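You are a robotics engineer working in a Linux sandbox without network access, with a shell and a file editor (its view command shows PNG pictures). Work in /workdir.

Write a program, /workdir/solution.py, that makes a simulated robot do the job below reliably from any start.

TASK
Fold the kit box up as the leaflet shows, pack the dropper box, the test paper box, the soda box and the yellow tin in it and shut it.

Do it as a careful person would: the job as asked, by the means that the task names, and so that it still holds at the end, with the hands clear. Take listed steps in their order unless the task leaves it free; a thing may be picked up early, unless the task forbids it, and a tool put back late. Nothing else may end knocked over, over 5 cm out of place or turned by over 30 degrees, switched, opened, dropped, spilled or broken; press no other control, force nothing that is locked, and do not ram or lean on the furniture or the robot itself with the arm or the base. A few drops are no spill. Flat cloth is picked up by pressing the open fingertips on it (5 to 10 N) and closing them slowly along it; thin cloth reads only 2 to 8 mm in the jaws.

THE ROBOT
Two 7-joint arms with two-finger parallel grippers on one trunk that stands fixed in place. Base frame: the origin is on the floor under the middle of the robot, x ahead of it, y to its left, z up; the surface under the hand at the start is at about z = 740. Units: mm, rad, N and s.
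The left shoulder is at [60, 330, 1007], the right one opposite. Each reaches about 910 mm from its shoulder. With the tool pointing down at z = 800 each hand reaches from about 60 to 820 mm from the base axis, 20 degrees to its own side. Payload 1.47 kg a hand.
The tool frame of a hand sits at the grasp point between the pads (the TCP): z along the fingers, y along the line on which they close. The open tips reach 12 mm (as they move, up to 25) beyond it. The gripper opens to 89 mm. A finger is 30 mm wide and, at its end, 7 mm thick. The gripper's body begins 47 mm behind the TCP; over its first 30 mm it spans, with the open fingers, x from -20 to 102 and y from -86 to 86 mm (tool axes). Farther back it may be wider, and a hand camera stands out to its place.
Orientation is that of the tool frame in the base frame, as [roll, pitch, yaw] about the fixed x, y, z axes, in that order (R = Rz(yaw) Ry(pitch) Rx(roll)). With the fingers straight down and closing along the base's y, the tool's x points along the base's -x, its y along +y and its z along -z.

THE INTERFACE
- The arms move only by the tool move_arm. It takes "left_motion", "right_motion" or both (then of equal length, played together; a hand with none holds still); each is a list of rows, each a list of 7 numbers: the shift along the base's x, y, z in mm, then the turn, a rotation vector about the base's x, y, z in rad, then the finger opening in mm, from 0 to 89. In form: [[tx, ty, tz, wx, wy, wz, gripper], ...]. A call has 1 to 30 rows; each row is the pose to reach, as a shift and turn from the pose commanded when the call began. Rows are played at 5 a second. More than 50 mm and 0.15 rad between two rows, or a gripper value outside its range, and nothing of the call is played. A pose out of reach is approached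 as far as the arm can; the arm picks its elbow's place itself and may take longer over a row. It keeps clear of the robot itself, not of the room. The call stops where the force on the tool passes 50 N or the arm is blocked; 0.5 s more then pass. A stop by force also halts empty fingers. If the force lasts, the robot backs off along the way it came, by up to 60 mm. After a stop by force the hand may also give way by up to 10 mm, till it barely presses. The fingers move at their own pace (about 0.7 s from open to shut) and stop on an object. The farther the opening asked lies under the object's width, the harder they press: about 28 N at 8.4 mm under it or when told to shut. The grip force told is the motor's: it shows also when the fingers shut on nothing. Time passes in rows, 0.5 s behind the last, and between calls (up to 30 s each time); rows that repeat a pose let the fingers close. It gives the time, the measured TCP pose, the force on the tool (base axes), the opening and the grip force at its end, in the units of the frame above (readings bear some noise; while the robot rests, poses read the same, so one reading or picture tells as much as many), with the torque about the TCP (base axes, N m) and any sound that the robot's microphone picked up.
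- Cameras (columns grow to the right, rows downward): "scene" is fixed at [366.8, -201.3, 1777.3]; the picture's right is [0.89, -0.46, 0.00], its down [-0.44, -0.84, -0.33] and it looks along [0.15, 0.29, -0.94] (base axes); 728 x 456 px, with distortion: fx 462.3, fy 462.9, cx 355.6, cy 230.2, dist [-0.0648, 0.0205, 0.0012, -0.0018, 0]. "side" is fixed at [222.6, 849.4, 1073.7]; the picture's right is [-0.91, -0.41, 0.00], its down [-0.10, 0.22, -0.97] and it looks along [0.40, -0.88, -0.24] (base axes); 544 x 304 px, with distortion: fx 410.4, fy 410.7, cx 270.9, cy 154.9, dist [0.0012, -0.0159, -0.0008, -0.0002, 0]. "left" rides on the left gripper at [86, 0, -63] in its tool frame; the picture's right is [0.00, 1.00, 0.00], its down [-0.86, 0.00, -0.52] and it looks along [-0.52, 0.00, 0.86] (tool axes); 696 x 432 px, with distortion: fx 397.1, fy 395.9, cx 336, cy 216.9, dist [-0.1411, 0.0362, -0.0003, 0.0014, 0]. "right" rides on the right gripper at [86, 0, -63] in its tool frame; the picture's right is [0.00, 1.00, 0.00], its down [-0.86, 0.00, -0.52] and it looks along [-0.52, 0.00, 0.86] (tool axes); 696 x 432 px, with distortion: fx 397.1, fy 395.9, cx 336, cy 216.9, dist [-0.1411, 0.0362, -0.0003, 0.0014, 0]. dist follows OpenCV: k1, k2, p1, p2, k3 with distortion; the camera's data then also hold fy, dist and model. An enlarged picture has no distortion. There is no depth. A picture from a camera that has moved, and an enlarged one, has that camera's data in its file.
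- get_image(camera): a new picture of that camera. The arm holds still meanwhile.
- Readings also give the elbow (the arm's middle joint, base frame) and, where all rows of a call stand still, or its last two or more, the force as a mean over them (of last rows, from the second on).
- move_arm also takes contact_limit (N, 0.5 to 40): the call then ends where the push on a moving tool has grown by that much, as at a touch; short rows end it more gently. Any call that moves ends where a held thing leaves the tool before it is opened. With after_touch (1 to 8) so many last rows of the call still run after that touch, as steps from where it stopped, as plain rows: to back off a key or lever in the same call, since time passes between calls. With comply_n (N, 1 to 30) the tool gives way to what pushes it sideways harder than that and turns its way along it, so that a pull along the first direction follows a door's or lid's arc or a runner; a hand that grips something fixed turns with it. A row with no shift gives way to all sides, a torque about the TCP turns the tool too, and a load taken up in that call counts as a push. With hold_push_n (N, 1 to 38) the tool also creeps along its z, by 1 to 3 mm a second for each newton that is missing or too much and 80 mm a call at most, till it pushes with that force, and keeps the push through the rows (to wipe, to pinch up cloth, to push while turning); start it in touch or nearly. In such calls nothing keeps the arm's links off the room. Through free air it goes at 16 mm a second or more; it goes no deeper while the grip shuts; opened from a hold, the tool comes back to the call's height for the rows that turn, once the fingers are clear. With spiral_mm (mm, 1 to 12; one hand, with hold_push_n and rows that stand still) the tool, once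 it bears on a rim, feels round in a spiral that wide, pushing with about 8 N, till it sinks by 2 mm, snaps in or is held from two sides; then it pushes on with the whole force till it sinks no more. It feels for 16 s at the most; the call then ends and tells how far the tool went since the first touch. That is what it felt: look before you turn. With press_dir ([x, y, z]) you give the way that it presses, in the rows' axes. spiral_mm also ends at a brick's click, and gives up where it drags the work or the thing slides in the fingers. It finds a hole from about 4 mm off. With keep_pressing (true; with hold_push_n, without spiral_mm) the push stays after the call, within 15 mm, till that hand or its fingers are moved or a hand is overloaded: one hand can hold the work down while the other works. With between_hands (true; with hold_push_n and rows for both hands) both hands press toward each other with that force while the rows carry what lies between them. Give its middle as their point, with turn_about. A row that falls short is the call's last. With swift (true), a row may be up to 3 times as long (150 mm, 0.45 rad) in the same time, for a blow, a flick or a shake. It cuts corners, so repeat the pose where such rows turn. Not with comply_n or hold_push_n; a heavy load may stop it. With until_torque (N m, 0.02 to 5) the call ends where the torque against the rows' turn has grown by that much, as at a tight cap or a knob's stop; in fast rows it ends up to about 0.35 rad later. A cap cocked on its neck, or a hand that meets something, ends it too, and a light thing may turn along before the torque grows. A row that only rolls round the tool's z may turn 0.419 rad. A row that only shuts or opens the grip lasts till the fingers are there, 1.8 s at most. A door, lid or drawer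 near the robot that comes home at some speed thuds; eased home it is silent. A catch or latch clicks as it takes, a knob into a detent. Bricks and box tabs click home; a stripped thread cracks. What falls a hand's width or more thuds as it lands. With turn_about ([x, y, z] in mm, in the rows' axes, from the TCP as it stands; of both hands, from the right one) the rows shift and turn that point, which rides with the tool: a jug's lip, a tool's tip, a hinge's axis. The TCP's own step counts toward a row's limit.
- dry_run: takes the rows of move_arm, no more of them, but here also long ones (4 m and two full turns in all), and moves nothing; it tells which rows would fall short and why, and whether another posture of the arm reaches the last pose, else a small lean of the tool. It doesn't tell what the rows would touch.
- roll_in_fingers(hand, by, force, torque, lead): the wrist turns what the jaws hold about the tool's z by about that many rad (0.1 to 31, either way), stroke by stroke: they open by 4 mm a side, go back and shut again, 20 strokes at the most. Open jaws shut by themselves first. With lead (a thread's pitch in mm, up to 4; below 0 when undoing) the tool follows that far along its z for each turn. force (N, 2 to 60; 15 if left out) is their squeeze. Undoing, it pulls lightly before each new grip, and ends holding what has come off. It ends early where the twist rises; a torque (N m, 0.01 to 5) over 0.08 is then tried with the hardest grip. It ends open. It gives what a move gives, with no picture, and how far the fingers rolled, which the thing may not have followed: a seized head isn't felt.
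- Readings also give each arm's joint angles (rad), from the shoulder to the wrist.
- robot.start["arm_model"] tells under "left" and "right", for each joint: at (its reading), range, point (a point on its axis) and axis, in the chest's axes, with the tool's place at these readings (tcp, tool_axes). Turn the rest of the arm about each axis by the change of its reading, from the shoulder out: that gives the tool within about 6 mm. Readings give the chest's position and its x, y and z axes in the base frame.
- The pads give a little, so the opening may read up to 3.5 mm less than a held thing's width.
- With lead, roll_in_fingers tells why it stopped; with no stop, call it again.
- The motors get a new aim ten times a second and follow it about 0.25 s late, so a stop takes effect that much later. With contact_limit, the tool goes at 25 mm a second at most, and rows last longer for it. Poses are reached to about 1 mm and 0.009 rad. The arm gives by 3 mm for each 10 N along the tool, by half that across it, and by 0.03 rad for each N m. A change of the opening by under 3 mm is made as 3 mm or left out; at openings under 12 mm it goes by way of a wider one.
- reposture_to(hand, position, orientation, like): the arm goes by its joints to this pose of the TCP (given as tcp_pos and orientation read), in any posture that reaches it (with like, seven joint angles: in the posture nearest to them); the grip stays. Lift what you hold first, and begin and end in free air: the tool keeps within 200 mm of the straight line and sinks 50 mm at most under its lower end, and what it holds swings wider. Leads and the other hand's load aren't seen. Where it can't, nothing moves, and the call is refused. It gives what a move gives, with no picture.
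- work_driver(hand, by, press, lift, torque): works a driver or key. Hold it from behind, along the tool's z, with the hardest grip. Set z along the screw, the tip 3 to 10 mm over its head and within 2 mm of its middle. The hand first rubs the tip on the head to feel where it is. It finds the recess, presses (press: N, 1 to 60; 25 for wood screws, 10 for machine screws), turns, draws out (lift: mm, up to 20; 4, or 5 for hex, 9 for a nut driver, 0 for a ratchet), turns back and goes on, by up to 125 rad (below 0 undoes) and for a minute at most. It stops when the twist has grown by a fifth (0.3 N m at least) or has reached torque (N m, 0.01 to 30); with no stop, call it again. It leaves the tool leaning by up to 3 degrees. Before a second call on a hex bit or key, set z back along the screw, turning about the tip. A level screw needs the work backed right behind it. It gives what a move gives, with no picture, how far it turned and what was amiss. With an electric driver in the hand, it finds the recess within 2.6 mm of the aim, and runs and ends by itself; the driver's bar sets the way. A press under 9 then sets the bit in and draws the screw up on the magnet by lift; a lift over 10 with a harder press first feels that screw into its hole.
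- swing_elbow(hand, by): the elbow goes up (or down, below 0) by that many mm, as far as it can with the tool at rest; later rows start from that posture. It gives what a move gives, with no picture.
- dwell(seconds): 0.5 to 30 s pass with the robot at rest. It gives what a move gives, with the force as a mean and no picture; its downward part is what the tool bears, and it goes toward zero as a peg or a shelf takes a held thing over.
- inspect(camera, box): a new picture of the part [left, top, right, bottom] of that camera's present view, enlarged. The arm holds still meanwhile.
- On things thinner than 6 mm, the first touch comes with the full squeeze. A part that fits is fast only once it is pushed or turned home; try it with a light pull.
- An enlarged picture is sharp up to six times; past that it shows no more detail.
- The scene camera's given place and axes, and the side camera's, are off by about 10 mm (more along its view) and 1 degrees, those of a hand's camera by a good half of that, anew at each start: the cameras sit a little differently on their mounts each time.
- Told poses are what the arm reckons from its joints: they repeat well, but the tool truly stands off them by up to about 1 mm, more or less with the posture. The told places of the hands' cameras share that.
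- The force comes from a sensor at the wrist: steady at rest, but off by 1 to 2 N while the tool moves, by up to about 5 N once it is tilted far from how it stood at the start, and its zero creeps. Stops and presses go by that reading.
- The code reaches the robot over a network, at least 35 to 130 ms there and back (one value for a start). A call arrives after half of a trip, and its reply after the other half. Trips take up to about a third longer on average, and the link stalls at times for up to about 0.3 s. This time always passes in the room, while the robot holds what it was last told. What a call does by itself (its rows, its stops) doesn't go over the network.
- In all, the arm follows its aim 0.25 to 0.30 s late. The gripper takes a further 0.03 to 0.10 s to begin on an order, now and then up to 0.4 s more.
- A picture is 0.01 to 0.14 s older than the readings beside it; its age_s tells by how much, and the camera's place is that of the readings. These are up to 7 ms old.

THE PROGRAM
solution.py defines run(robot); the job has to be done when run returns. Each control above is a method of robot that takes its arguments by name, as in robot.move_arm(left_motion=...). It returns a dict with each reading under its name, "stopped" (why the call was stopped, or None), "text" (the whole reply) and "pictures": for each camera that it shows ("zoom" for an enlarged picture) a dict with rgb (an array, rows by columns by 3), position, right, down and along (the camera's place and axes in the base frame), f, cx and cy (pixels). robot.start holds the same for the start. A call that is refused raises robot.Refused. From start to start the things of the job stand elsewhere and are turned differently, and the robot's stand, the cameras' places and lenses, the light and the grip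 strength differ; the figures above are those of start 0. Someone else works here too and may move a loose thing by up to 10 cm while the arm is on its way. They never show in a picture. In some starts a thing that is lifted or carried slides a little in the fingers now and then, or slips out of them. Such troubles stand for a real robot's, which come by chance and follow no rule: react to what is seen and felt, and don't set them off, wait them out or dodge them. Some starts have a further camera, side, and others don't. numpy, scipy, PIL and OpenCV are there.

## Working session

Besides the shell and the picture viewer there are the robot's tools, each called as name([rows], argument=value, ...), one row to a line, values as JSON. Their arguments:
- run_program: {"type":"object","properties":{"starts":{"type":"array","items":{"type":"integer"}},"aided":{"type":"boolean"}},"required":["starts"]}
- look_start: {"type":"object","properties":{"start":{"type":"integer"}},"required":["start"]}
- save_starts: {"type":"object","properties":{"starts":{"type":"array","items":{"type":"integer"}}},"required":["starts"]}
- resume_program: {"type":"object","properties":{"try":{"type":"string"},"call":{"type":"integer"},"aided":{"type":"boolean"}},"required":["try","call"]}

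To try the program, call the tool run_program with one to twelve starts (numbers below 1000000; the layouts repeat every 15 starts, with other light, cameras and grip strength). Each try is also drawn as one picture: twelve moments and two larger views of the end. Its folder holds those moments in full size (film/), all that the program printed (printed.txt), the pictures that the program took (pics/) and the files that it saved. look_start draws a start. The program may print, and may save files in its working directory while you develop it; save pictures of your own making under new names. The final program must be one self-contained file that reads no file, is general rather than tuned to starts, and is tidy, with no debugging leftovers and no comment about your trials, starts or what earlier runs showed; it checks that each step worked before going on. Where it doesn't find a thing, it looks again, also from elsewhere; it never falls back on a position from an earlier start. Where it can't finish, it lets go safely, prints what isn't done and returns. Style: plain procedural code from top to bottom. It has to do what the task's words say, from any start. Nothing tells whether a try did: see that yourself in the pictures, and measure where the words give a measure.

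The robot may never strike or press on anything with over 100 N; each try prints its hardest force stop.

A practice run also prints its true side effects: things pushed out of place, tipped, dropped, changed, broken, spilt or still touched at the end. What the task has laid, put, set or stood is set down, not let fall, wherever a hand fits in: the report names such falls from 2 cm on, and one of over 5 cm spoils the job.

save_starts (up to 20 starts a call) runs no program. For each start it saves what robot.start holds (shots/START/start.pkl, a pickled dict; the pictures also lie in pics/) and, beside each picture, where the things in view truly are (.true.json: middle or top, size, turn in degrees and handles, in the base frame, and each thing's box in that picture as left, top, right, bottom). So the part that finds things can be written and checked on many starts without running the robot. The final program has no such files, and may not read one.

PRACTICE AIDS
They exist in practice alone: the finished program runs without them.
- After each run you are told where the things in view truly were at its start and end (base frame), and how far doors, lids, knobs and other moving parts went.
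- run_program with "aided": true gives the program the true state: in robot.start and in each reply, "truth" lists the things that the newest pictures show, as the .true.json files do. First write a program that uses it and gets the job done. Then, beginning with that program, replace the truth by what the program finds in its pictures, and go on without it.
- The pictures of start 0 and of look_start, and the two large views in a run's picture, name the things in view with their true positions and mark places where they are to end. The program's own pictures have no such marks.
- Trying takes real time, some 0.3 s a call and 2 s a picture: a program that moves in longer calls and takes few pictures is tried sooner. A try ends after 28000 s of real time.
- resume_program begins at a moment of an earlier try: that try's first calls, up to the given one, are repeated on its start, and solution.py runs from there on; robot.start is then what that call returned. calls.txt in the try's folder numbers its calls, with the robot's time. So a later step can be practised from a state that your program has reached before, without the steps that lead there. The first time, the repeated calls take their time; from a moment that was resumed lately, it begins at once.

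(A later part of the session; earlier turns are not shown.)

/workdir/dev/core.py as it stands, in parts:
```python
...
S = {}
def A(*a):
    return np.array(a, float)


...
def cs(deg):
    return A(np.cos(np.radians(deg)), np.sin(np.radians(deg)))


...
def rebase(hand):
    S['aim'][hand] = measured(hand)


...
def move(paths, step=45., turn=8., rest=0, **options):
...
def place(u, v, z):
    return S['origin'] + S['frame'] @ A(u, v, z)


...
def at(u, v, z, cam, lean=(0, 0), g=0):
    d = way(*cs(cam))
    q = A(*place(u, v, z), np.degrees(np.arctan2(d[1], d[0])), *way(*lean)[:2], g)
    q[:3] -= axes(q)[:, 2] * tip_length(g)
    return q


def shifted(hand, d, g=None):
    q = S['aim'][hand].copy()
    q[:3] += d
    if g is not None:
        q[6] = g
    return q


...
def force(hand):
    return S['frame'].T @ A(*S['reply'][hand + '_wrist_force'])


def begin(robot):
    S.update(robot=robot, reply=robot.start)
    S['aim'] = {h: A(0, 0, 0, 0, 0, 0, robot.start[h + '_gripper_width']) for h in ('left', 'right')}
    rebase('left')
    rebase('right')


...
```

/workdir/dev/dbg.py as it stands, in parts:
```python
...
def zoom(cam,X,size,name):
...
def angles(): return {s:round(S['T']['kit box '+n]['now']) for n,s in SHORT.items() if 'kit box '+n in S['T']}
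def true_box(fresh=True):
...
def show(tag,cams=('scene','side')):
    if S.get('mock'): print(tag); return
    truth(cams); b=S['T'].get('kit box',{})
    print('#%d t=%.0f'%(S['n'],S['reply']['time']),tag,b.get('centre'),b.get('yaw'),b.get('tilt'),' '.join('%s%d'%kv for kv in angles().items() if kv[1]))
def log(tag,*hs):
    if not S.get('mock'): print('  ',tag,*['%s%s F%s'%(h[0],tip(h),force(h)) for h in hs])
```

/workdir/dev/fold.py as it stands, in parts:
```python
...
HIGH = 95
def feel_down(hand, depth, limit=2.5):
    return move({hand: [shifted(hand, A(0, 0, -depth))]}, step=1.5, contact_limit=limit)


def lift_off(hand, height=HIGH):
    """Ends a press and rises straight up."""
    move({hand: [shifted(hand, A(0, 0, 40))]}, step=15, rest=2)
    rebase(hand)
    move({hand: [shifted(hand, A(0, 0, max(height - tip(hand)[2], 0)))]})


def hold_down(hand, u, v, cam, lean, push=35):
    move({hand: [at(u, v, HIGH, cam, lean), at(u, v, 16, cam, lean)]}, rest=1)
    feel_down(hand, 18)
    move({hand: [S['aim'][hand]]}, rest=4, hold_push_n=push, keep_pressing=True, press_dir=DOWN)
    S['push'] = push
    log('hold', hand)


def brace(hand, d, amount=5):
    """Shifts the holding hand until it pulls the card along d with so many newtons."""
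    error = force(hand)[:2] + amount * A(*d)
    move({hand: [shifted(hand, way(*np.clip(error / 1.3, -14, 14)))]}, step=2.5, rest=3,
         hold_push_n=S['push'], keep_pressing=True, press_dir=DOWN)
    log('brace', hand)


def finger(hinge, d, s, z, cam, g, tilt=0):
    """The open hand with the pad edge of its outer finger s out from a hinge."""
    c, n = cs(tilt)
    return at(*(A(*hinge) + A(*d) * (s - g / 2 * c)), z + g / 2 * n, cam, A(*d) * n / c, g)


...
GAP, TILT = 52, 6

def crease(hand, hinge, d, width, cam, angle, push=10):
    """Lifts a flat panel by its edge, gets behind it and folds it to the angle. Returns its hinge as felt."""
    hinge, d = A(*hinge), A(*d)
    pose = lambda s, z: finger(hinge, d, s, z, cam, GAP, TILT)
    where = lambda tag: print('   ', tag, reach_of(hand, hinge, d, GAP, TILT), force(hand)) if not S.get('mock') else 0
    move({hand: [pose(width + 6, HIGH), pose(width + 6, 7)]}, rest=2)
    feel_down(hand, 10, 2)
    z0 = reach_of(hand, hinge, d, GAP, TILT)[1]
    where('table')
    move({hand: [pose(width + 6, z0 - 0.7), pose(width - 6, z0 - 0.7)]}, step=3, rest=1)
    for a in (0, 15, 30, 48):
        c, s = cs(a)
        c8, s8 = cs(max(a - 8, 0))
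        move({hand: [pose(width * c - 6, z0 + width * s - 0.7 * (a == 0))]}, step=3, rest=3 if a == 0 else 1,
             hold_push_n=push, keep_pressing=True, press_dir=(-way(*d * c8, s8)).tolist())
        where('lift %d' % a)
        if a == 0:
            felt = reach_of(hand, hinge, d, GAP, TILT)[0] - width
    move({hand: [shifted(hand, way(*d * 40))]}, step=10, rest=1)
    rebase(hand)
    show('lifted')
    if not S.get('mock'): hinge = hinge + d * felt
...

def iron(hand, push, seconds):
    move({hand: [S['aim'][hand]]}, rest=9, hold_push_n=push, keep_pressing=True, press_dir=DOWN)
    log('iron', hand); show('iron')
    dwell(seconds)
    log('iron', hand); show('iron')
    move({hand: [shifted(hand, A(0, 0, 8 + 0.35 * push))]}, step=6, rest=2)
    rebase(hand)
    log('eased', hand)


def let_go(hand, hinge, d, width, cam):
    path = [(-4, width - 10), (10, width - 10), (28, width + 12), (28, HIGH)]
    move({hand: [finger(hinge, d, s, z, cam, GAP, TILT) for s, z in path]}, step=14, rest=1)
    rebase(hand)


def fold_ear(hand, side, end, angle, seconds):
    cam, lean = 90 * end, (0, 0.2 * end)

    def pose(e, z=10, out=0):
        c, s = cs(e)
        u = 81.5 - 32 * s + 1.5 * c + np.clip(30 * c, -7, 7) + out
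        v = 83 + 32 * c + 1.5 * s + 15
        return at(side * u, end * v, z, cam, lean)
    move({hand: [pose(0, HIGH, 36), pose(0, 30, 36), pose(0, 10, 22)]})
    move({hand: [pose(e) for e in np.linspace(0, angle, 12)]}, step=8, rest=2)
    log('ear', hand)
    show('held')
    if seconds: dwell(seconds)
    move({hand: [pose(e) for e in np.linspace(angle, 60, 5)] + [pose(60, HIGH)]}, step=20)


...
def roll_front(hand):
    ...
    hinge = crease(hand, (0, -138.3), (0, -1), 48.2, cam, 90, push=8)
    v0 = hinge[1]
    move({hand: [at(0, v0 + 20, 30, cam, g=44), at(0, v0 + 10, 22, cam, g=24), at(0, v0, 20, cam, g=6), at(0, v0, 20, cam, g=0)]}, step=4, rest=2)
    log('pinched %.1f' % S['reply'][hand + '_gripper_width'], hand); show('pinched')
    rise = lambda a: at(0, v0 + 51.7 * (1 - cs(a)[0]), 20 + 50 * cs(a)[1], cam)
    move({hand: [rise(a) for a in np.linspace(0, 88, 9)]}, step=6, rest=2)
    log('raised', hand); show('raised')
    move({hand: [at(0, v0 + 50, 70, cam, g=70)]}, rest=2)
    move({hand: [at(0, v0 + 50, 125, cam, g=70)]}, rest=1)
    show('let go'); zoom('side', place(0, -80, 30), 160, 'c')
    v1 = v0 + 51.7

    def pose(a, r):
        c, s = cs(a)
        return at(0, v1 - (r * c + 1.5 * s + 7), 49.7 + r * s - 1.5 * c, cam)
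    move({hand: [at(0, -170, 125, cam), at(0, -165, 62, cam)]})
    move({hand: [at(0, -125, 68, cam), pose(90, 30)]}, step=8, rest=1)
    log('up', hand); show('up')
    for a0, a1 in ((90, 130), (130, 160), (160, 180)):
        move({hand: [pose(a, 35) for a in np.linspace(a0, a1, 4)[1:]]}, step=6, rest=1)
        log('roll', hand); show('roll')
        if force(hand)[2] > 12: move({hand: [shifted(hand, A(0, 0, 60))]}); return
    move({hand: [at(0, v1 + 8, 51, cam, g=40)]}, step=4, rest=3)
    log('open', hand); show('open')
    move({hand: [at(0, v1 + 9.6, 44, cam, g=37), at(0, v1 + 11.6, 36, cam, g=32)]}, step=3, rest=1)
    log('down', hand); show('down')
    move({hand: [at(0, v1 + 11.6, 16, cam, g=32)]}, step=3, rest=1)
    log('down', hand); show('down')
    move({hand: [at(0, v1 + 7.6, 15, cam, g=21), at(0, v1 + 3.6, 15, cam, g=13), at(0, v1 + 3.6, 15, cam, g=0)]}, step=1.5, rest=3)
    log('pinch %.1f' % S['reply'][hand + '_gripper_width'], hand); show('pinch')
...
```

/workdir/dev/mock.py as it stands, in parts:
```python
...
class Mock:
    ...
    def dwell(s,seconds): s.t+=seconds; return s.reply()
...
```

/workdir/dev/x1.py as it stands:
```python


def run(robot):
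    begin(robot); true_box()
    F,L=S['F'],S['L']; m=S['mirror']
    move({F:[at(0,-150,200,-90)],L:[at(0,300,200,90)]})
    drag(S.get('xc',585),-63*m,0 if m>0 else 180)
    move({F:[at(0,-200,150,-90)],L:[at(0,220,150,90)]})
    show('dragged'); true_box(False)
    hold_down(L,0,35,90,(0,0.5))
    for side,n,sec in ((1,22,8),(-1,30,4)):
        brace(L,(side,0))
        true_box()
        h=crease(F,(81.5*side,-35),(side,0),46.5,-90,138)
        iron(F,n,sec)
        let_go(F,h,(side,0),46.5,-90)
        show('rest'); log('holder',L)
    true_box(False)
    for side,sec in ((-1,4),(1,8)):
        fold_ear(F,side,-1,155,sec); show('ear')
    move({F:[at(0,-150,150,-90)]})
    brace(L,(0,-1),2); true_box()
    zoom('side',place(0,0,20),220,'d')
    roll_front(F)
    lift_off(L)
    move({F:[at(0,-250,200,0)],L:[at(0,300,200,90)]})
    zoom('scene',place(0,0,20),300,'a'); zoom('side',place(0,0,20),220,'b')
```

run_program(starts=[5], aided=true)

```text
start 5: the program ran to its end; ended at 199 s after 137 calls; force stops 2, the hardest at 50 N; side effects: none; picture: runs/019_start5/film.png
truly, at the start (base frame, mm): kit box middle [631.0, 114.0, 741.0], turned -177.0 degrees; dropper box middle [666.0, -342.0, 750.0], turned -174.0 degrees; kit box inside top [631.0, 112.0, 743.0], turned -177.0 degrees; test paper box middle [488.0, 331.0, 749.0], turned -132.0 degrees; soda box middle [462.0, -425.0, 750.0], turned -86.0 degrees; yellow tin middle [768.0, 315.0, 749.0], turned -132.0 degrees; kit box right front ear middle [520.0, 221.0, 741.0], turned to -0.0 degrees (shut 90.0, open 0.0); kit box right side middle [525.0, 109.0, 741.0], turned to 0.0 degrees (shut 90.0, open 0.0); kit box right lid wing middle [545.0, -110.0, 741.0],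 turned to 0.0 degrees (shut 90.0, open 0.0); kit box front wall middle [625.0, 224.0, 741.0], turned to -0.0 degrees (shut 90.0, open 0.0); kit box right back ear middle [530.0, -1.0, 741.0], turned to 0.0 degrees (shut 90.0, open 0.0); kit box wall top middle [624.0, 252.0, 741.0], turned to -0.0 degrees (shut 90.0, open 0.0); kit box inner wall middle [623.0, 279.0, 741.0], turned to 0.0 degrees (shut 90.0, open 0.0); kit box lid flap middle [646.0, -203.0, 741.0], turned to 0.0 degrees (shut 90.0, open 0.0); kit box lid middle [641.0, -102.0, 741.0], turned to 0.0 degrees (shut 90.0, open 0.0); kit box back wall middle [636.0, 3.0, 741.0], turned to -0.0 degrees (shut 90.0, open 0.0)
truly, at the end (base frame, mm): kit box middle [598.0, -3.0, 741.0], turned 179.0 degrees; dropper box middle [669.0, -353.0, 750.0], turned -164.0 degrees; kit box inside top [598.0, -5.0, 743.0], turned 179.0 degrees; test paper box middle [488.0, 331.0, 749.0], turned -132.0 degrees; soda box middle [462.0, -425.0, 750.0], turned -86.0 degrees; yellow tin middle [768.0, 315.0, 749.0], turned -132.0 degrees; kit box lid flap middle [592.0, -320.0, 742.0], turned to 0.1 degrees (shut 90.0, open 0.0); kit box lid middle [594.0, -219.0, 741.0], turned to -0.0 degrees (shut 90.0, open 0.0); kit box inner wall middle [602.0, 162.0, 743.0], turned to 0.7 degrees (shut 90.0, open 0.0); kit box right lid wing middle [499.0, -221.0, 742.0], turned to 0.2 degrees (shut 90.0, open 0.0); kit box left lid wing middle [690.0, -224.0, 742.0], turned to 0.2 degrees (shut 90.0, open 0.0); kit box wall top middle [601.0, 135.0, 742.0], turned to 1.0 degrees (shut 90.0, open 0.0); kit box left front ear middle [683.0, 107.0, 766.0], turned to -5.7 degrees (shut 90.0, open 0.0); kit box front wall middle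 [601.0, 108.0, 742.0], turned to 0.7 degrees (shut 90.0, open 0.0); kit box right front ear middle [543.0, 83.0, 771.0], turned to 87.1 degrees (shut 90.0, open 0.0); kit box right back ear middle [501.0, -110.0, 763.0], turned to -20.6 degrees (shut 90.0, open 0.0)
truly, parts that move: kit box right front ear turns from 90 (shut) to 0 (open) degrees: -0 at the start, -26.8 to 150.5 on the way, 87.1 at the end; kit box right side turns from 90 (shut) to 0 (open) degrees: 0 at the start, 0 to 143.9 on the way, 78.8 at the end; kit box right lid wing turns from 90 (shut) to 0 (open) degrees: 0 at the start, 0 to 0.2 on the way, 0.2 at the end; kit box front wall turns from 90 (shut) to 0 (open) degrees: -0 at the start, -4.3 to 0.7 on the way, 0.7 at the end; kit box right back ear turns from 90 (shut) to 0 (open) degrees: 0 at the start, -26.7 to 0.2 on the way, -20.6 at the end; kit box wall top turns from 90 (shut) to 0 (open) degrees: -0 at the start, -0.1 to 1.5 on the way, 1 at the end; kit box inner wall turns from 90 (shut) to 0 (open) degrees: 0 at the start, -0.1 to 2.1 on the way, 0.7 at the end; kit box lid flap turns from 90 (shut) to 0 (open) degrees: 0 at the start, 0 to 0.1 on the way, 0.1 at the end
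sed its limit at 50 N (the readings are from after the stop); the commanded pose is now the m
   iron l[-35.5 -33.    7.6] F[-0.7  0.6  3.6]
#65 t=102 iron [610.0, 72.0, 741.0] 178.0 0 sR144 sL94 fR-26 fL-38 bR-26 bL-38
   iron l[-35.7 -33.1   7.4] F[-1.1  0.1  3.4]
#68 t=106 iron [610.0, 72.0, 741.0] 178.0 0 sR144 sL94 fR-25 fL-38 bR-25 bL-38
   eased l[-36.5 -33.4  25.2] F[-1.  -0.2  3.1]
#72 t=111 rest [610.0, 73.0, 741.0] 178.0 0 sR82 sL94 fR-22 fL-38 bR-22 bL-38
   holder r[ 1.7 36.9 10.3] F[-0.4  0.9  3.2]
   ear l[-60.2 -69.7  10.9] F[ 0.6 -0.3 -0.1]
#76 t=118 held [610.0, 73.0, 741.0] 178.0 0 sR77 sL94 fR150 fL-38 bR-22 bL-38
#80 t=126 ear [610.0, 73.0, 741.0] 178.0 0 sR77 sL94 fR87 bR-22 bL-38
   #81 SHORT left 18.4
   #82 SHORT left 14.8
   ear l[ 62.5 -77.3  22.4] F[-5.1 -9.7 17.5]
#84 t=132 held [596.0, 15.0, 743.0] 175.0 1 sR79 sL131 fR87 fL6 bR-21 bL-38 FW-4 WT2 IW2 BW1
#88 t=144 ear [593.0, 18.0, 741.0] 179.0 0 sR79 sL94 fR87 fL-6 bR-21 bL-38 IW1
   #90 stopped: stopped in row 4 (right hand): the force on the tool passed its limit at 50 N (the readings are from after the stop); the commanded pose is now the me
   brace r[-2.3 31.9 10.2] F[-0.4  0.2  4.3]
    table [54.1  0.7] [0.  0.  0.6]
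    lift 0 [37.4  0.9] [-0.1 -2.8  2.6]
    lift 15 [20.2 11.4] [-0.2 -0.1  0. ]
    lift 30 [-3.9 16. ] [-0.1 -0.2 -0.1]
    lift 48 [-33.5  12.2] [-0.  -0.1  0.2]
   #102 SHORT left 65.8
#104 t=164 lifted [596.0, -1.0, 741.0] 179.0 0 sR79 sL94 fR87 fL-6 bR-21 bL-38 FW1 WT1 IW1
    over [ 1.6 39.8] [-0.1 -0.1 -0.2]
    over [ 1.7 39.6] [-0.2 -0.1 -0.1]
#109 t=171 held [596.0, -1.0, 741.0] 179.0 0 sR79 sL94 fR87 fL-6 bR-21 bL-38 FW1 WT1 IW1
   pinched 0.0 l[   0.  -127.9   19.8] F[0.  0.1 0.2]
#112 t=175 pinched [596.0, 0.0, 741.0] 179.0 0 sR79 sL94 fR87 fL-6 bR-21 bL-38 FW1 WT1 IW1
   raised l[ -0.3 -78.3  69.3] F[-0.2  0.   0.2]
#115 t=180 raised [597.0, 0.0, 741.0] 179.0 0 sR79 sL94 fR87 fL-6 bR-21 bL-38 FW1 WT1 IW1
#119 t=183 let go [598.0, -2.0, 741.0] 179.0 0 sR79 sL94 fR87 fL-6 bR-21 bL-38 FW1 WT1 IW1
   up l[ -0.5 -84.9  79.8] F[-0.3  0.   0. ]
#124 t=188 up [598.0, -2.0, 741.0] 179.0 0 sR79 sL94 fR87 fL-6 bR-21 bL-38 FW1 WT1 IW1
   roll l[  0.6 -62.3  78.6] F[-0.5 -2.5  2.9]
#127 t=190 roll [598.0, -2.0, 741.0] 179.0 0 sR79 sL94 fR87 fL-6 bR-21 bL-38 FW1 WT1 IW1
   #128 SHORT left 13.3
   roll l[  4.9 -54.1  74.9] F[ -4.8 -10.2  16.8]
#130 t=192 roll [598.0, -3.0, 741.0] 179.0 0 sR79 sL94 fR87 fL-6 bR-21 bL-38 FW1 WT1 IW1
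   #133 SHORT right 13.2
```

```bash
cd /workdir; grep -v '^    ' runs/019_start5/printed.txt | head -42
```

```text
   press l[  1.4 -39.5   5.7] F[-2.9 -0.8  7.3] r[  0.5 220.1   5.9] F[-2.9  0.2  7.8]
   dragged l[  3.1 -40.9   5.6] F[ 0.3 -2.6  7.6] r[  2.2 219.8   5.9] F[ 2.2 -0.7  5.4]
#13 t=24 dragged [600.0, 73.0, 742.0] -180.0 0 
   hold r[ 4.  33.3  9.4] F[-12.    5.5  34.5]
   brace r[ 3.9 33.3  9.5] F[-1.3 -1.8 35.2]
#29 t=48 lifted [603.0, 75.0, 741.0] -179.0 0 sL22
#34 t=57 held [603.0, 75.0, 741.0] -179.0 0 sL134
   iron l[ 39.3 -35.8   8.5] F[15.9  0.6 11.4]
#37 t=60 iron [603.0, 75.0, 741.0] -179.0 0 sL148 fL-31 bL-31
   iron l[ 37.2 -35.8   0.7] F[ 6.  -3.1 22.8]
#40 t=68 iron [602.0, 75.0, 741.0] -179.0 0 sL158 fL-69 bL-69
   #41 stopped: stopped in row 5 (left hand): the held thing left the tool; the commanded pose is now the measured one
   eased l[ 33.4 -35.6   5.8] F[1.5 0.2 3.6]
#44 t=73 rest [602.0, 75.0, 741.0] -179.0 0 sL94 fL-38 bL-38
   holder r[-1.9 35.4  9.4] F[-4.7 -0.8 36.4]
   brace r[-1.9 35.4  9.6] F[ 8.5 -4.  34. ]
#57 t=90 lifted [602.0, 74.0, 741.0] -179.0 0 sR18 sL94 fL-38 bL-38
#62 t=99 held [602.0, 74.0, 741.0] -179.0 0 sR135 sL94 fR-1 fL-38 bR-1 bL-38
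   #63 stopped: stopped in row 10 (right hand): the force on the tool passed its limit at 50 N (the readings are from after the stop); the commanded pose is now the m
   iron l[-35.5 -33.    7.6] F[-0.7  0.6  3.6]
#65 t=102 iron [610.0, 72.0, 741.0] 178.0 0 sR144 sL94 fR-26 fL-38 bR-26 bL-38
   iron l[-35.7 -33.1   7.4] F[-1.1  0.1  3.4]
#68 t=106 iron [610.0, 72.0, 741.0] 178.0 0 sR144 sL94 fR-25 fL-38 bR-25 bL-38
   eased l[-36.5 -33.4  25.2] F[-1.  -0.2  3.1]
#72 t=111 rest [610.0, 73.0, 741.0] 178.0 0 sR82 sL94 fR-22 fL-38 bR-22 bL-38
   holder r[ 1.7 36.9 10.3] F[-0.4  0.9  3.2]
   ear l[-60.2 -69.7  10.9] F[ 0.6 -0.3 -0.1]
#76 t=118 held [610.0, 73.0, 741.0] 178.0 0 sR77 sL94 fR150 fL-38 bR-22 bL-38
#80 t=126 ear [610.0, 73.0, 741.0] 178.0 0 sR77 sL94 fR87 bR-22 bL-38
   #81 SHORT left 18.4
   #82 SHORT left 14.8
   ear l[ 62.5 -77.3  22.4] F[-5.1 -9.7 17.5]
#84 t=132 held [596.0, 15.0, 743.0] 175.0 1 sR79 sL131 fR87 fL6 bR-21 bL-38 FW-4 WT2 IW2 BW1
#88 t=144 ear [593.0, 18.0, 741.0] 179.0 0 sR79 sL94 fR87 fL-6 bR-21 bL-38 IW1
   #90 stopped: stopped in row 4 (right hand): the force on the tool passed its limit at 50 N (the readings are from after the stop); the commanded pose is now the me
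   brace r[-2.3 31.9 10.2] F[-0.4  0.2  4.3]
   #102 SHORT left 65.8
#104 t=164 lifted [596.0, -1.0, 741.0] 179.0 0 sR79 sL94 fR87 fL-6 bR-21 bL-38 FW1 WT1 IW1
#109 t=171 held [596.0, -1.0, 741.0] 179.0 0 sR79 sL94 fR87 fL-6 bR-21 bL-38 FW1 WT1 IW1
   pinched 0.0 l[   0.  -127.9   19.8] F[0.  0.1 0.2]
#112 t=175 pinched [596.0, 0.0, 741.0] 179.0 0 sR79 sL94 fR87 fL-6 bR-21 bL-38 FW1 WT1 IW1
   raised l[ -0.3 -78.3  69.3] F[-0.2  0.   0.2]
```

```bash
cd /workdir
python3 - <<'E'
s=open('dev/fold.py').read()
a=s.index('def iron'); b=s.index('def let_go')
s=s[:a]+s[b:]
s=s.replace("def hold_down(hand, u, v, cam, lean, push=35):","def hold_down(hand, u, v, cam, lean, push=27):")
s=s.replace("def crease(hand, hinge, d, width, cam, angle, push=10):","def crease(hand, hinge, d, width, cam, angle, push=8):")
s=s.replace("pose(0, HIGH, 36), pose(0, 30, 36), pose(0, 10, 22)","pose(0, HIGH, 36), pose(0, 22, 36), pose(0, 10, 28)")
s=s.replace("def brace(hand, d, amount=5)","def brace(hand, d, amount=4)")
s=s.replace("if force(hand)[2] > 12:","if force(hand)[2] > 22:")
open('dev/fold.py','w').write(s)
s=open('dev/x1.py').read()
s=s.replace("for side,n,sec in ((1,22,8),(-1,30,4)):","for side,sec in ((1,6),(-1,10)):").replace("46.5,-90,138)","46.5,-90,141)").replace("iron(F,n,sec)","dwell(sec)").replace("fold_ear(F,side,-1,155,sec)","fold_ear(F,side,-1,152,sec)")
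open('dev/x1.py','w').write(s)
E
cat dev/core.py dev/dbg.py dev/fold.py dev/x1.py > solution.py; python3 dev/mock.py 595 1 | tr '\n' ';'
```

```text
dragged;lifted;    call 23 CLEAR 14 (l44 r44 row28);    call 24 CLEAR 14 (l44 r44 row0);held;rest;lifted;    call 36 CLEAR 16 (l44 r44 row28);    call 37 CLEAR 16 (l44 r44 row0);held;rest;held;ear;held;ear;lifted;held;pinched;raised;let go;up;roll;roll;roll;open;down;down;pinch;locked?;time 191.3999999999979 calls 74;
```

run_program(starts=[5], aided=true)

```text
start 5: the program ran to its end; ended at 206 s after 142 calls; force stops 0; side effects: none; picture: runs/020_start5/film.png
truly, at the start (base frame, mm): kit box middle [631.0, 114.0, 741.0], turned -177.0 degrees; dropper box middle [666.0, -342.0, 750.0], turned -174.0 degrees; kit box inside top [631.0, 112.0, 743.0], turned -177.0 degrees; test paper box middle [488.0, 331.0, 749.0], turned -132.0 degrees; soda box middle [462.0, -425.0, 750.0], turned -86.0 degrees; yellow tin middle [768.0, 315.0, 749.0], turned -132.0 degrees; kit box right front ear middle [520.0, 221.0, 741.0], turned to -0.0 degrees (shut 90.0, open 0.0); kit box right side middle [525.0, 109.0, 741.0], turned to 0.0 degrees (shut 90.0, open 0.0); kit box right lid wing middle [545.0, -110.0, 741.0], turned to 0.0 degrees (shut 90.0, open 0.0); kit box front wall middle [625.0, 224.0, 741.0], turned to -0.0 degrees (shut 90.0, open 0.0); kit box right back ear middle [530.0, -1.0, 741.0], turned to 0.0 degrees (shut 90.0, open 0.0); kit box wall top middle [624.0, 252.0, 741.0], turned to -0.0 degrees (shut 90.0, open 0.0); kit box inner wall middle [623.0, 279.0, 741.0], turned to 0.0 degrees (shut 90.0, open 0.0); kit box lid flap middle [646.0, -203.0, 741.0],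 turned to 0.0 degrees (shut 90.0, open 0.0); kit box lid middle [641.0, -102.0, 741.0], turned to 0.0 degrees (shut 90.0, open 0.0); kit box back wall middle [636.0, 3.0, 741.0], turned to -0.0 degrees (shut 90.0, open 0.0)
truly, at the end (base frame, mm): kit box middle [595.0, 72.0, 741.0], turned -179.0 degrees; dropper box middle [666.0, -342.0, 750.0], turned -174.0 degrees; kit box inside top [595.0, 70.0, 743.0], turned -179.0 degrees; test paper box middle [488.0, 331.0, 749.0], turned -132.0 degrees; soda box middle [462.0, -425.0, 750.0], turned -86.0 degrees; yellow tin middle [768.0, 315.0, 749.0], turned -132.0 degrees; kit box lid flap middle [598.0, -245.0, 742.0], turned to 0.1 degrees (shut 90.0, open 0.0); kit box inner wall middle [594.0, 169.0, 801.0], turned to 32.7 degrees (shut 90.0, open 0.0); kit box wall top middle [594.0, 188.0, 782.0], turned to 55.1 degrees (shut 90.0, open 0.0); kit box lid middle [597.0, -144.0, 741.0], turned to -0.0 degrees (shut 90.0, open 0.0); kit box front wall middle [594.0, 174.0, 760.0], turned to 50.9 degrees (shut 90.0, open 0.0); kit box left lid wing middle [693.0, -146.0, 742.0], turned to 0.2 degrees (shut 90.0, open 0.0); kit box right lid wing middle [502.0, -148.0, 742.0], turned to 0.1 degrees (shut 90.0, open 0.0); kit box left front ear middle [651.0, 158.0, 770.0], turned to 86.7 degrees (shut 90.0, open 0.0); kit box right front ear middle [538.0, 157.0, 770.0], turned to 85.1 degrees (shut 90.0, open 0.0); peg pot middle [610.0, 491.0, 760.0], turned -90.0 degrees
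truly, parts that move: kit box right front ear turns from 90 (shut) to 0 (open) degrees: -0 at the start, -3.2 to 146.6 on the way, 85.1 at the end; kit box right side turns from 90 (shut) to 0 (open) degrees: 0 at the start, 0 to 136 on the way, 80.9 at the end; kit box right lid wing turns from 90 (shut) to 0 (open) degrees: 0 at the start, 0 to 0.2 on the way, 0.1 at the end; kit box front wall turns from 90 (shut) to 0 (open) degrees: -0 at the start, -0 to 90.9 on the way, 50.9 at the end; kit box right back ear turns from 90 (shut) to 0 (open) degrees: 0 at the start, -3.2 to 0.1 on the way, -1 at the end; kit box wall top turns from 90 (shut) to 0 (open) degrees: -0 at the start, -0 to 96.8 on the way, 55.1 at the end; kit box inner wall turns from 90 (shut) to 0 (open) degrees: 0 at the start, -6.6 to 60.1 on the way, 32.7 at the end; kit box lid flap turns from 90 (shut) to 0 (open) degrees: 0 at the start, 0 to 0.2 on the way, 0.1 at the end
1 bL-1
#68 t=120 ear [600.0, 73.0, 741.0] -179.0 0 sR78 sL79 fR85 bR-1 bL-1
   ear l[ 57.5 -69.6   9.2] F[-0.9 -0.2  0. ]
#72 t=126 held [600.0, 73.0, 741.0] -179.0 0 sR78 sL77 fR85 fL147 bR-1 bL-1
#76 t=138 ear [600.0, 73.0, 741.0] -180.0 0 sR78 sL77 fR85 fL87 bR-1 bL-1
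   brace r[-1.6 34.8  9.3] F[-1.5  2.6 27.8]
    table [53.9  0.8] [-0.3  0.1  0. ]
    lift 0 [47.9  0.3] [-0.6 -8.   2.2]
    lift 15 [46.6 13. ] [ 0.7 -7.9  0.4]
    lift 30 [42.9 25.2] [-0.  -9.2  1.5]
    lift 48 [34.4 38.5] [-0.8 -8.5  3. ]
#92 t=158 lifted [600.0, 73.0, 741.0] -180.0 0 sR78 sL77 fR85 fL87 bR-1 bL-1 WT5
    over [ 3.9 40.1] [ 0.3 -2.7  1. ]
    over [ 2.1 40.9] [ 1.8 -3.6  0.9]
#97 t=165 held [600.0, 73.0, 741.0] -180.0 0 sR78 sL77 fR85 fL87 bR-1 bL-1 FW8 WT64 IW11
   pinched 2.9 l[  -1.4 -135.7   19.7] F[-1.1  0.6  0.7]
#100 t=169 pinched [600.0, 73.0, 741.0] -180.0 0 sR78 sL77 fR85 fL87 bR-1 bL-1 FW3 WT76 IW10
   raised l[ -1.  -88.4  69.5] F[-0.8 -3.5 -5.4]
#103 t=173 raised [600.0, 73.0, 743.0] -180.0 1 sR78 sL77 fR88 fL88 bR-1 bL-1 FW86 WT10 IW-7 BW2
#107 t=176 let go [600.0, 73.0, 741.0] -179.0 0 sR78 sL77 fR85 fL87 bR-1 bL-1 FW41 WT36 IW1
   up l[ -1.1 -92.5  79.6] F[-0.8 -0.8  0.6]
#112 t=181 up [600.0, 73.0, 741.0] -179.0 0 sR78 sL77 fR85 fL87 bR-1 bL-1 FW72 WT46 IW2
   roll l[ -1.  -69.8  78.1] F[ 0.1 -0.5  1.5]
#115 t=183 roll [600.0, 73.0, 741.0] -179.0 0 sR78 sL77 fR86 fL87 bR-1 bL-1 FW77 WT58 IW5
   roll l[ -0.9 -57.5  65.4] F[-0.7  0.2  4.6]
#118 t=185 roll [600.0, 73.0, 741.0] -179.0 0 sR80 sL80 fR97 fL99 bR-1 bL-1 FW82 WT69 IW10
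   roll l[ -1.  -53.7  54.4] F[-1.4  1.5  6. ]
#121 t=187 roll [600.0, 73.0, 741.0] -179.0 0 sR86 sL86 fR100 fL102 bR-1 bL-1 FW83 WT80 IW13
   open l[ -0.8 -74.9  52.3] F[0.5 0.5 3.3]
#124 t=190 open [600.0, 73.0, 741.0] -179.0 0 sR88 sL88 fR92 fL94 bR-1 bL-1 FW78 WT89 IW11
   down l[ -0.5 -72.3  47.3] F[-9.4 -2.5 20.3]
#127 t=192 down [600.0, 73.0, 741.0] -180.0 0 sR90 sL91 fR100 fL102 bR-1 bL-1 FW91 WT91 IW7
   down l[  2.1 -80.5  23.8] F[ -2.5 -10.7  13.9]
#130 t=194 down [601.0, 73.0, 741.0] -180.0 0 sR90 sL90 fR92 fL92 bR-1 bL-1 FW91 WT97 IW60
   pinch 39.2 l[  2.1 -80.4  22.7] F[-2.7 -2.  12.8]
#133 t=197 pinch [601.0, 73.0, 741.0] -180.0 0 sR90 sL90 fR92 fL92 bR-1 bL-1 FW91 WT96 IW60
   #134 stopped: stopped in row 4 (left hand): the held thing left the tool; the commanded pose is now the measured one
#136 t=200 locked? [600.0, 73.0, 741.0] -180.0 0 sR81 sL80 fR85 fL87 bR-1 bL-1 FW52 WT55 IW33
   #137 SHORT right 21.0
```

```bash
cd /workdir; cat runs/020_start5/printed.txt | head -46
```

```text
   press l[  1.4 -40.1   5.6] F[-1.6 -0.8  7.1] r[  0.5 221.1   5.7] F[-2.5  1.2  7.9]
   dragged l[  3.  -41.7   5.7] F[ 0.8 -2.8  7.2] r[  3.1 219.3   6. ] F[ 2.  -1.5  6.8]
#13 t=23 dragged [600.0, 73.0, 742.0] -180.0 0 
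   hold r[ 2.8 33.8  9.3] F[-8.7  3.6 26.5]
   brace r[ 2.8 33.8  9.3] F[-1.8 -1.1 27. ]
    table [52.  1.] [ 0.2  0.2 -0.1]
    lift 0 [44.9  2.5] [ 7.7 -0.3 -0.2]
    lift 15 [42.6 12.6] [ 8.7  0.  -2.7]
    lift 30 [33.4 23.4] [ 0.1 -0.1 -0.5]
    lift 48 [ 8.  21.5] [0.1 0.1 0. ]
   #27 SHORT left 24.3
#29 t=46 lifted [601.0, 74.0, 741.0] -179.0 0 sL6
    over [-24.   29.7] [1.8 0.  4.9]
    over [-27.6  26.9] [1.8 0.  5.6]
#34 t=55 held [600.0, 75.0, 741.0] -178.0 0 sL135 fL-1 bL-1
#38 t=66 rest [600.0, 75.0, 741.0] -178.0 0 sL79 fL-1 bL-1
   holder r[-2.4 34.1  9.2] F[-4.6 -0.2 27.3]
   brace r[-2.6 34.2  9.3] F[ 6.  -3.5 26.5]
    table [52.4  0.9] [ 0.  -0.1  0.2]
    lift 0 [46.7  0.4] [-7.2  0.5  4.1]
    lift 15 [45.8  8.7] [-7.4  0.6 -2. ]
    lift 30 [41.1 19.3] [-8.9  0.4 -1.4]
    lift 48 [30.7 33.3] [-9.9 -1.7  3. ]
#51 t=83 lifted [601.0, 74.0, 741.0] -179.0 0 sR17 sL79 fL-1 bL-1
    over [-26.7  28.2] [-2.3  0.4  3.9]
    over [-27.9  27.1] [-2.9  1.2  5.8]
#56 t=92 held [601.0, 73.0, 741.0] -179.0 0 sR136 sL79 fR-2 fL-1 bR-2 bL-1
#60 t=106 rest [601.0, 73.0, 741.0] -179.0 0 sR81 sL79 fR-1 fL-1 bR-1 bL-1
   holder r[-0.5 35.9  9.4] F[ 4.7 -1.6 27.4]
   ear l[-57.9 -70.1   9.7] F[ 0.6 -0.2  0.1]
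#64 t=112 held [601.0, 73.0, 741.0] -179.0 0 sR78 sL79 fR146 fL-1 bR-1 bL-1
#68 t=120 ear [600.0, 73.0, 741.0] -179.0 0 sR78 sL79 fR85 bR-1 bL-1
   ear l[ 57.5 -69.6   9.2] F[-0.9 -0.2  0. ]
#72 t=126 held [600.0, 73.0, 741.0] -179.0 0 sR78 sL77 fR85 fL147 bR-1 bL-1
#76 t=138 ear [600.0, 73.0, 741.0] -180.0 0 sR78 sL77 fR85 fL87 bR-1 bL-1
   brace r[-1.6 34.8  9.3] F[-1.5  2.6 27.8]
    table [53.9  0.8] [-0.3  0.1  0. ]
    lift 0 [47.9  0.3] [-0.6 -8.   2.2]
    lift 15 [46.6 13. ] [ 0.7 -7.9  0.4]
    lift 30 [42.9 25.2] [-0.  -9.2  1.5]
    lift 48 [34.4 38.5] [-0.8 -8.5  3. ]
#92 t=158 lifted [600.0, 73.0, 741.0] -180.0 0 sR78 sL77 fR85 fL87 bR-1 bL-1 WT5
    over [ 3.9 40.1] [ 0.3 -2.7  1. ]
    over [ 2.1 40.9] [ 1.8 -3.6  0.9]
#97 t=165 held [600.0, 73.0, 741.0] -180.0 0 sR78 sL77 fR85 fL87 bR-1 bL-1 FW8 WT64 IW11
   pinched 2.9 l[  -1.4 -135.7   19.7] F[-1.1  0.6  0.7]
```

```bash
cd /workdir; d=runs/020_start5; sed -n '118,136p' $d/calls.txt | tr '\n' ';'; ls $d/pics | grep side.png | tail -9 | tr '\n' ' '; python3 - <<'E'
from PIL import Image
import glob
fs=sorted(glob.glob('/workdir/runs/020_start5/pics/*side.png'))[-8:-2]
W=Image.new('RGB',(1500,800))
for k,f in enumerate(fs):
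    im=Image.open(f).crop((205,120,305,200)).resize((500,400),Image.BICUBIC); W.paste(im,(500*(k%3),400*(k//3)))
W.save('/workdir/v/m.png')
E
```

```text
118 185.6 s get_image;119 187.1 s move_arm;120 187.2 s get_image;121 187.3 s get_image;122 189.8 s move_arm;123 189.8 s get_image;124 190.0 s get_image;125 192.0 s move_arm;126 192.1 s get_image;127 192.2 s get_image;128 194.5 s move_arm;129 194.6 s get_image;130 194.7 s get_image;131 197.3 s move_arm;132 197.4 s get_image;133 197.5 s get_image;134 199.8 s move_arm;135 199.9 s get_image;136 200.0 s get_image;130_side.png 133_side.png 136_side.png 139_side.png 142_side.png 145_side.png 148_side.png 151_side.png 154_side.png 
```

View /workdir/v/m.png

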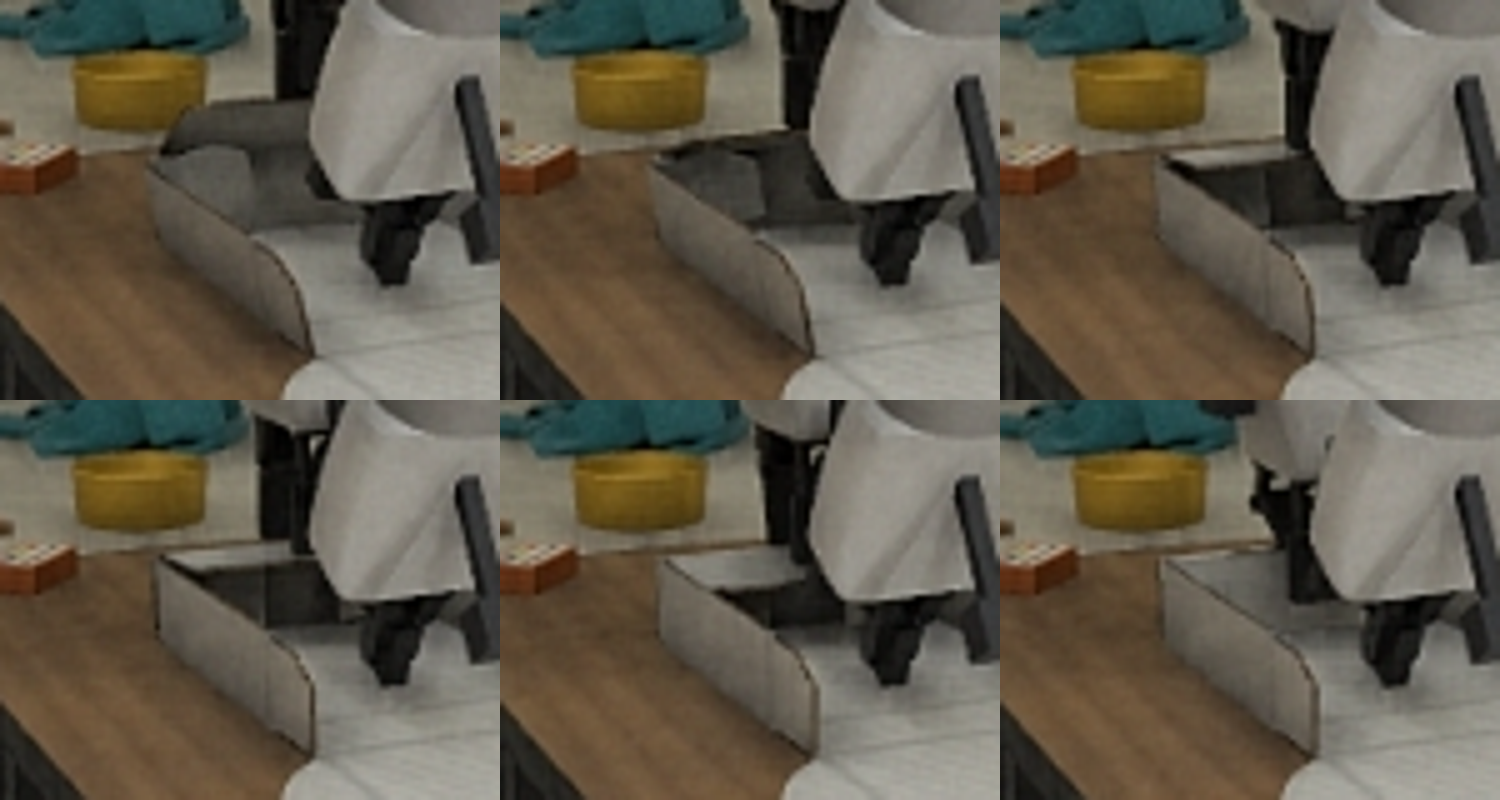

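```bash
cd /workdir
python3 - <<'E'
s=open('dev/fold.py').read()
a=s.index("    move({hand: [at(0, v0 + 50, 125, cam, g=70)]}")
s=s[:a]+'''    move({hand: [at(0, v0 + 50, 125, cam, g=70)]}, rest=2)
    rebase(hand)


def lock_front(hand):
    cam = 0

    def inner(v, z, g=52, tilt=10):
        c, s = cs(tilt)
        return at(0, v - g / 2 * c, z - g / 2 * s, cam, (0, -s / c), g)
    move({hand: [inner(-170, 130), inner(-165, 64)]})
    move({hand: [inner(*p) for p in ((-125, 68), (-95, 80), (-72, 77), (-61, 64), (-56, 52))]}, step=7, rest=1)
    log('rolled %.1f' % S['reply'][hand + '_gripper_width'], hand); show('rolled')
    move({hand: [inner(-55, 50, 34)]}, step=2, rest=2)
    log('backed', hand); show('backed')
    move({hand: [inner(-55, 38, 34, 6), inner(-57, 22, 32, 0)]}, step=4, rest=1)
    log('down %.1f' % S['reply'][hand + '_gripper_width'], hand); show('down')
    move({hand: [inner(-66, 16, 23, 0), inner(-75, 14, 14, 0)]}, step=2, rest=1)
    log('closing %.1f' % S['reply'][hand + '_gripper_width'], hand); show('closing')
    move({hand: [at(0, -83, 14, cam, g=0)]}, rest=4)
    log('pinch %.1f' % S['reply'][hand + '_gripper_width'], hand); show('pinch')
    move({hand: [at(0, -83, 14, cam, g=40)]}, rest=3)
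    show('locked?')


def raise_lid(hand):
    cam = 0

    def on_flap(a, g, out=0):
        c, s = cs(a)
        return at(0, 86.5 + 211 * c - (20 + out) * s, 1.5 + 211 * s + (20 + out) * c, cam, (0, -s / c), g)
    move({hand: [on_flap(0, 44, 70), on_flap(0, 44), on_flap(0, 0)]}, step=25, rest=3)
    log('pinch %.1f' % S['reply'][hand + '_gripper_width'], hand)
    move({hand: [on_flap(a, 0) for a in np.linspace(0, 40, 9)]}, step=20, rest=1)
    log('lid', hand); show('lid')
    move({hand: [on_flap(40, 70), on_flap(40, 70, 40)]}, step=15, rest=1)
    show('lid let go')
    move({hand: [at(0, 350, 190, cam, g=52)]})

    def behind(a, out=0):
        c, s = cs(a)
        return finger((0, 86.5), (0, 1), 211 * c + 1.5 * s - 3 + out, 211 * s - 22, cam, GAP, TILT)
    move({hand: [behind(16, 25)]})
    move({hand: [behind(a) for a in np.linspace(16, 94, 14)]}, step=20, rest=1)
    log('lid up', hand); show('lid up')
    dwell(6)
    move({hand: [behind(a) for a in np.linspace(94, 50, 6)] + [behind(50, 30), at(0, 290, 240, cam)]}, step=30)
    show('lid rest')


def shut(F, L):
    def back(a):
        c, s = cs(a)
        return at(0, 86.5 + 186 * c + 16, 186 * s, 90, (0, 0.7))

    def top(b, r=135):
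        c, s = cs(b)
        lean = np.interp(b, (0, 60), (0.7, 0.25))
        return at(0, 86.5 - r * s + 1.5 * c + 14 * np.clip(3 * c, 0, 1), 50.2 + r * c + 1.5 * s + 2, 90, (0, lean))
    move({L: [at(0, 300, 220, 90, (0, 0.7)), back(38)], F: [at(0, -90, 130, 0, (0, -0.7)), at(0, -80, 64, 0, (0, -0.7))]}, rest=1)
    feel_down(F, 14, 3)
    move({F: [shifted(F, A(0, 0, -2))]}, rest=1)
    log('steady', F)
    move({L: [back(a) for a in np.linspace(38, 88, 8)] + [top(b) for b in (0, 10, 20)]}, step=20, rest=1)
    log('20', F, L); show('20')
    for b0, b1 in ((20, 40), (40, 55), (55, 65)):
        move({L: [top(b) for b in np.linspace(b0, b1, 4)[1:]]}, step=12, rest=1)
        log(b1, F, L); show(b1)
    zoom('side', place(0, 0, 50), 200, 'e')
    move({F: [at(0, -100, 66, 0, (0, -0.7)), at(0, -106, 50, 0, (0, -0.7)), at(0, -104, 30, 0, (0, -0.7))]}, step=10)
    for b0, b1 in ((65, 74), (74, 80), (80, 86), (86, 92)):
        move({L: [top(b) for b in np.linspace(b0, b1, 3)[1:]]}, step=6, rest=1)
        log(b1, F, L); show(b1)
        if force(L)[2] > 15: break
    zoom('side', place(0, 0, 50), 200, 'f')
    dwell(10)
    move({L: [shifted(L, A(0, 0, 100))], F: [at(0, -160, 130, 0)]}, step=20)
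    show('shut?'); dwell(20); show('shut?')
'''
s=s.replace("def crease(hand, hinge, d, width, cam, angle, push=8):","def crease(hand, hinge, d, width, cam, angle, push=10):")
s=s.replace("    move({hand: [pose(width + 6, z0 - 0.7), pose(width - 6, z0 - 0.7)]}, step=3, rest=1)","    sink = 0.7 + 2.2 * max(d[0], 0)\n    move({hand: [pose(width + 6, z0 - 0.7), pose(width + 1, z0 - 0.7), pose(width - 6, z0 - sink)]}, step=3, rest=1)")
s=s.replace("z0 + width * s - 0.7 * (a == 0))","z0 + width * s - sink + 0.7 * (a > 0))")
open('dev/fold.py','w').write(s)
E
cat > dev/x2.py <<'E'


def run(robot):
    begin(robot); true_box()
    F,L=S['F'],S['L']; m=S['mirror']
    if S.get('mock'): move({F:[at(0,-150,200,0)],L:[at(0,35,9,90,(0,.5))]})
    lock_front(F)
    if not S.get('mock') and angles().get('IW',0)<75:
        move({F:[shifted(F,A(0,0,90))]}); return
    move({F:[at(0,-83,14,0,g=0)]},rest=3)
    lift_off(L)
    for side in (-1,1):
        fold_ear(L,side,1,152,4); show('ear')
    move({F:[at(0,-83,14,0,g=30),at(0,-83,HIGH,0,g=30)],L:[at(0,300,HIGH,90)]})
    move({F:[at(0,-83,130,-90,(0,-0.5))]})
    hold_down(F,0,175,-90,(0,-0.5))
    for side in (1,-1):
        brace(F,(side,0)); true_box()
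        h=crease(L,(77*side,245),(side,0),38.7,90,115); dwell(5)
        let_go(L,h,(side,0),38.7,90); show('wing')
    brace(F,(0,1)); true_box()
    move({L:[at(0,340,HIGH,45)]})
    h=crease(L,(0,297.4),(0,1),37,0,163); dwell(6)
    let_go(L,h,(0,1),37,0); show('flap')
    lift_off(F,130)
    true_box()
    hold_down(F,0,0,-90,(0,-0.3),12)
    raise_lid(L)
    lift_off(F,130); true_box()
    zoom('side',place(0,60,60),260,'d')
    shut(F,L)
    move({F:[at(0,-250,200,0)],L:[at(0,300,200,90)]})
    zoom('scene',place(0,0,20),300,'a'); zoom('side',place(0,0,20),220,'b')
E
cat dev/core.py dev/dbg.py dev/fold.py dev/x2.py > solution.py; python3 dev/mock.py 600 1 | tr '\n' ';'
```

```text
rolled;backed;down;closing;pinch;locked?;held;ear;held;ear;lifted;held;wing;lifted;held;wing;lifted;held;flap;lid;lid let go;lid up;lid rest;20;40;55;65;74;80;86;92;shut?;shut?;time 259.5999999999967 calls 91;
```

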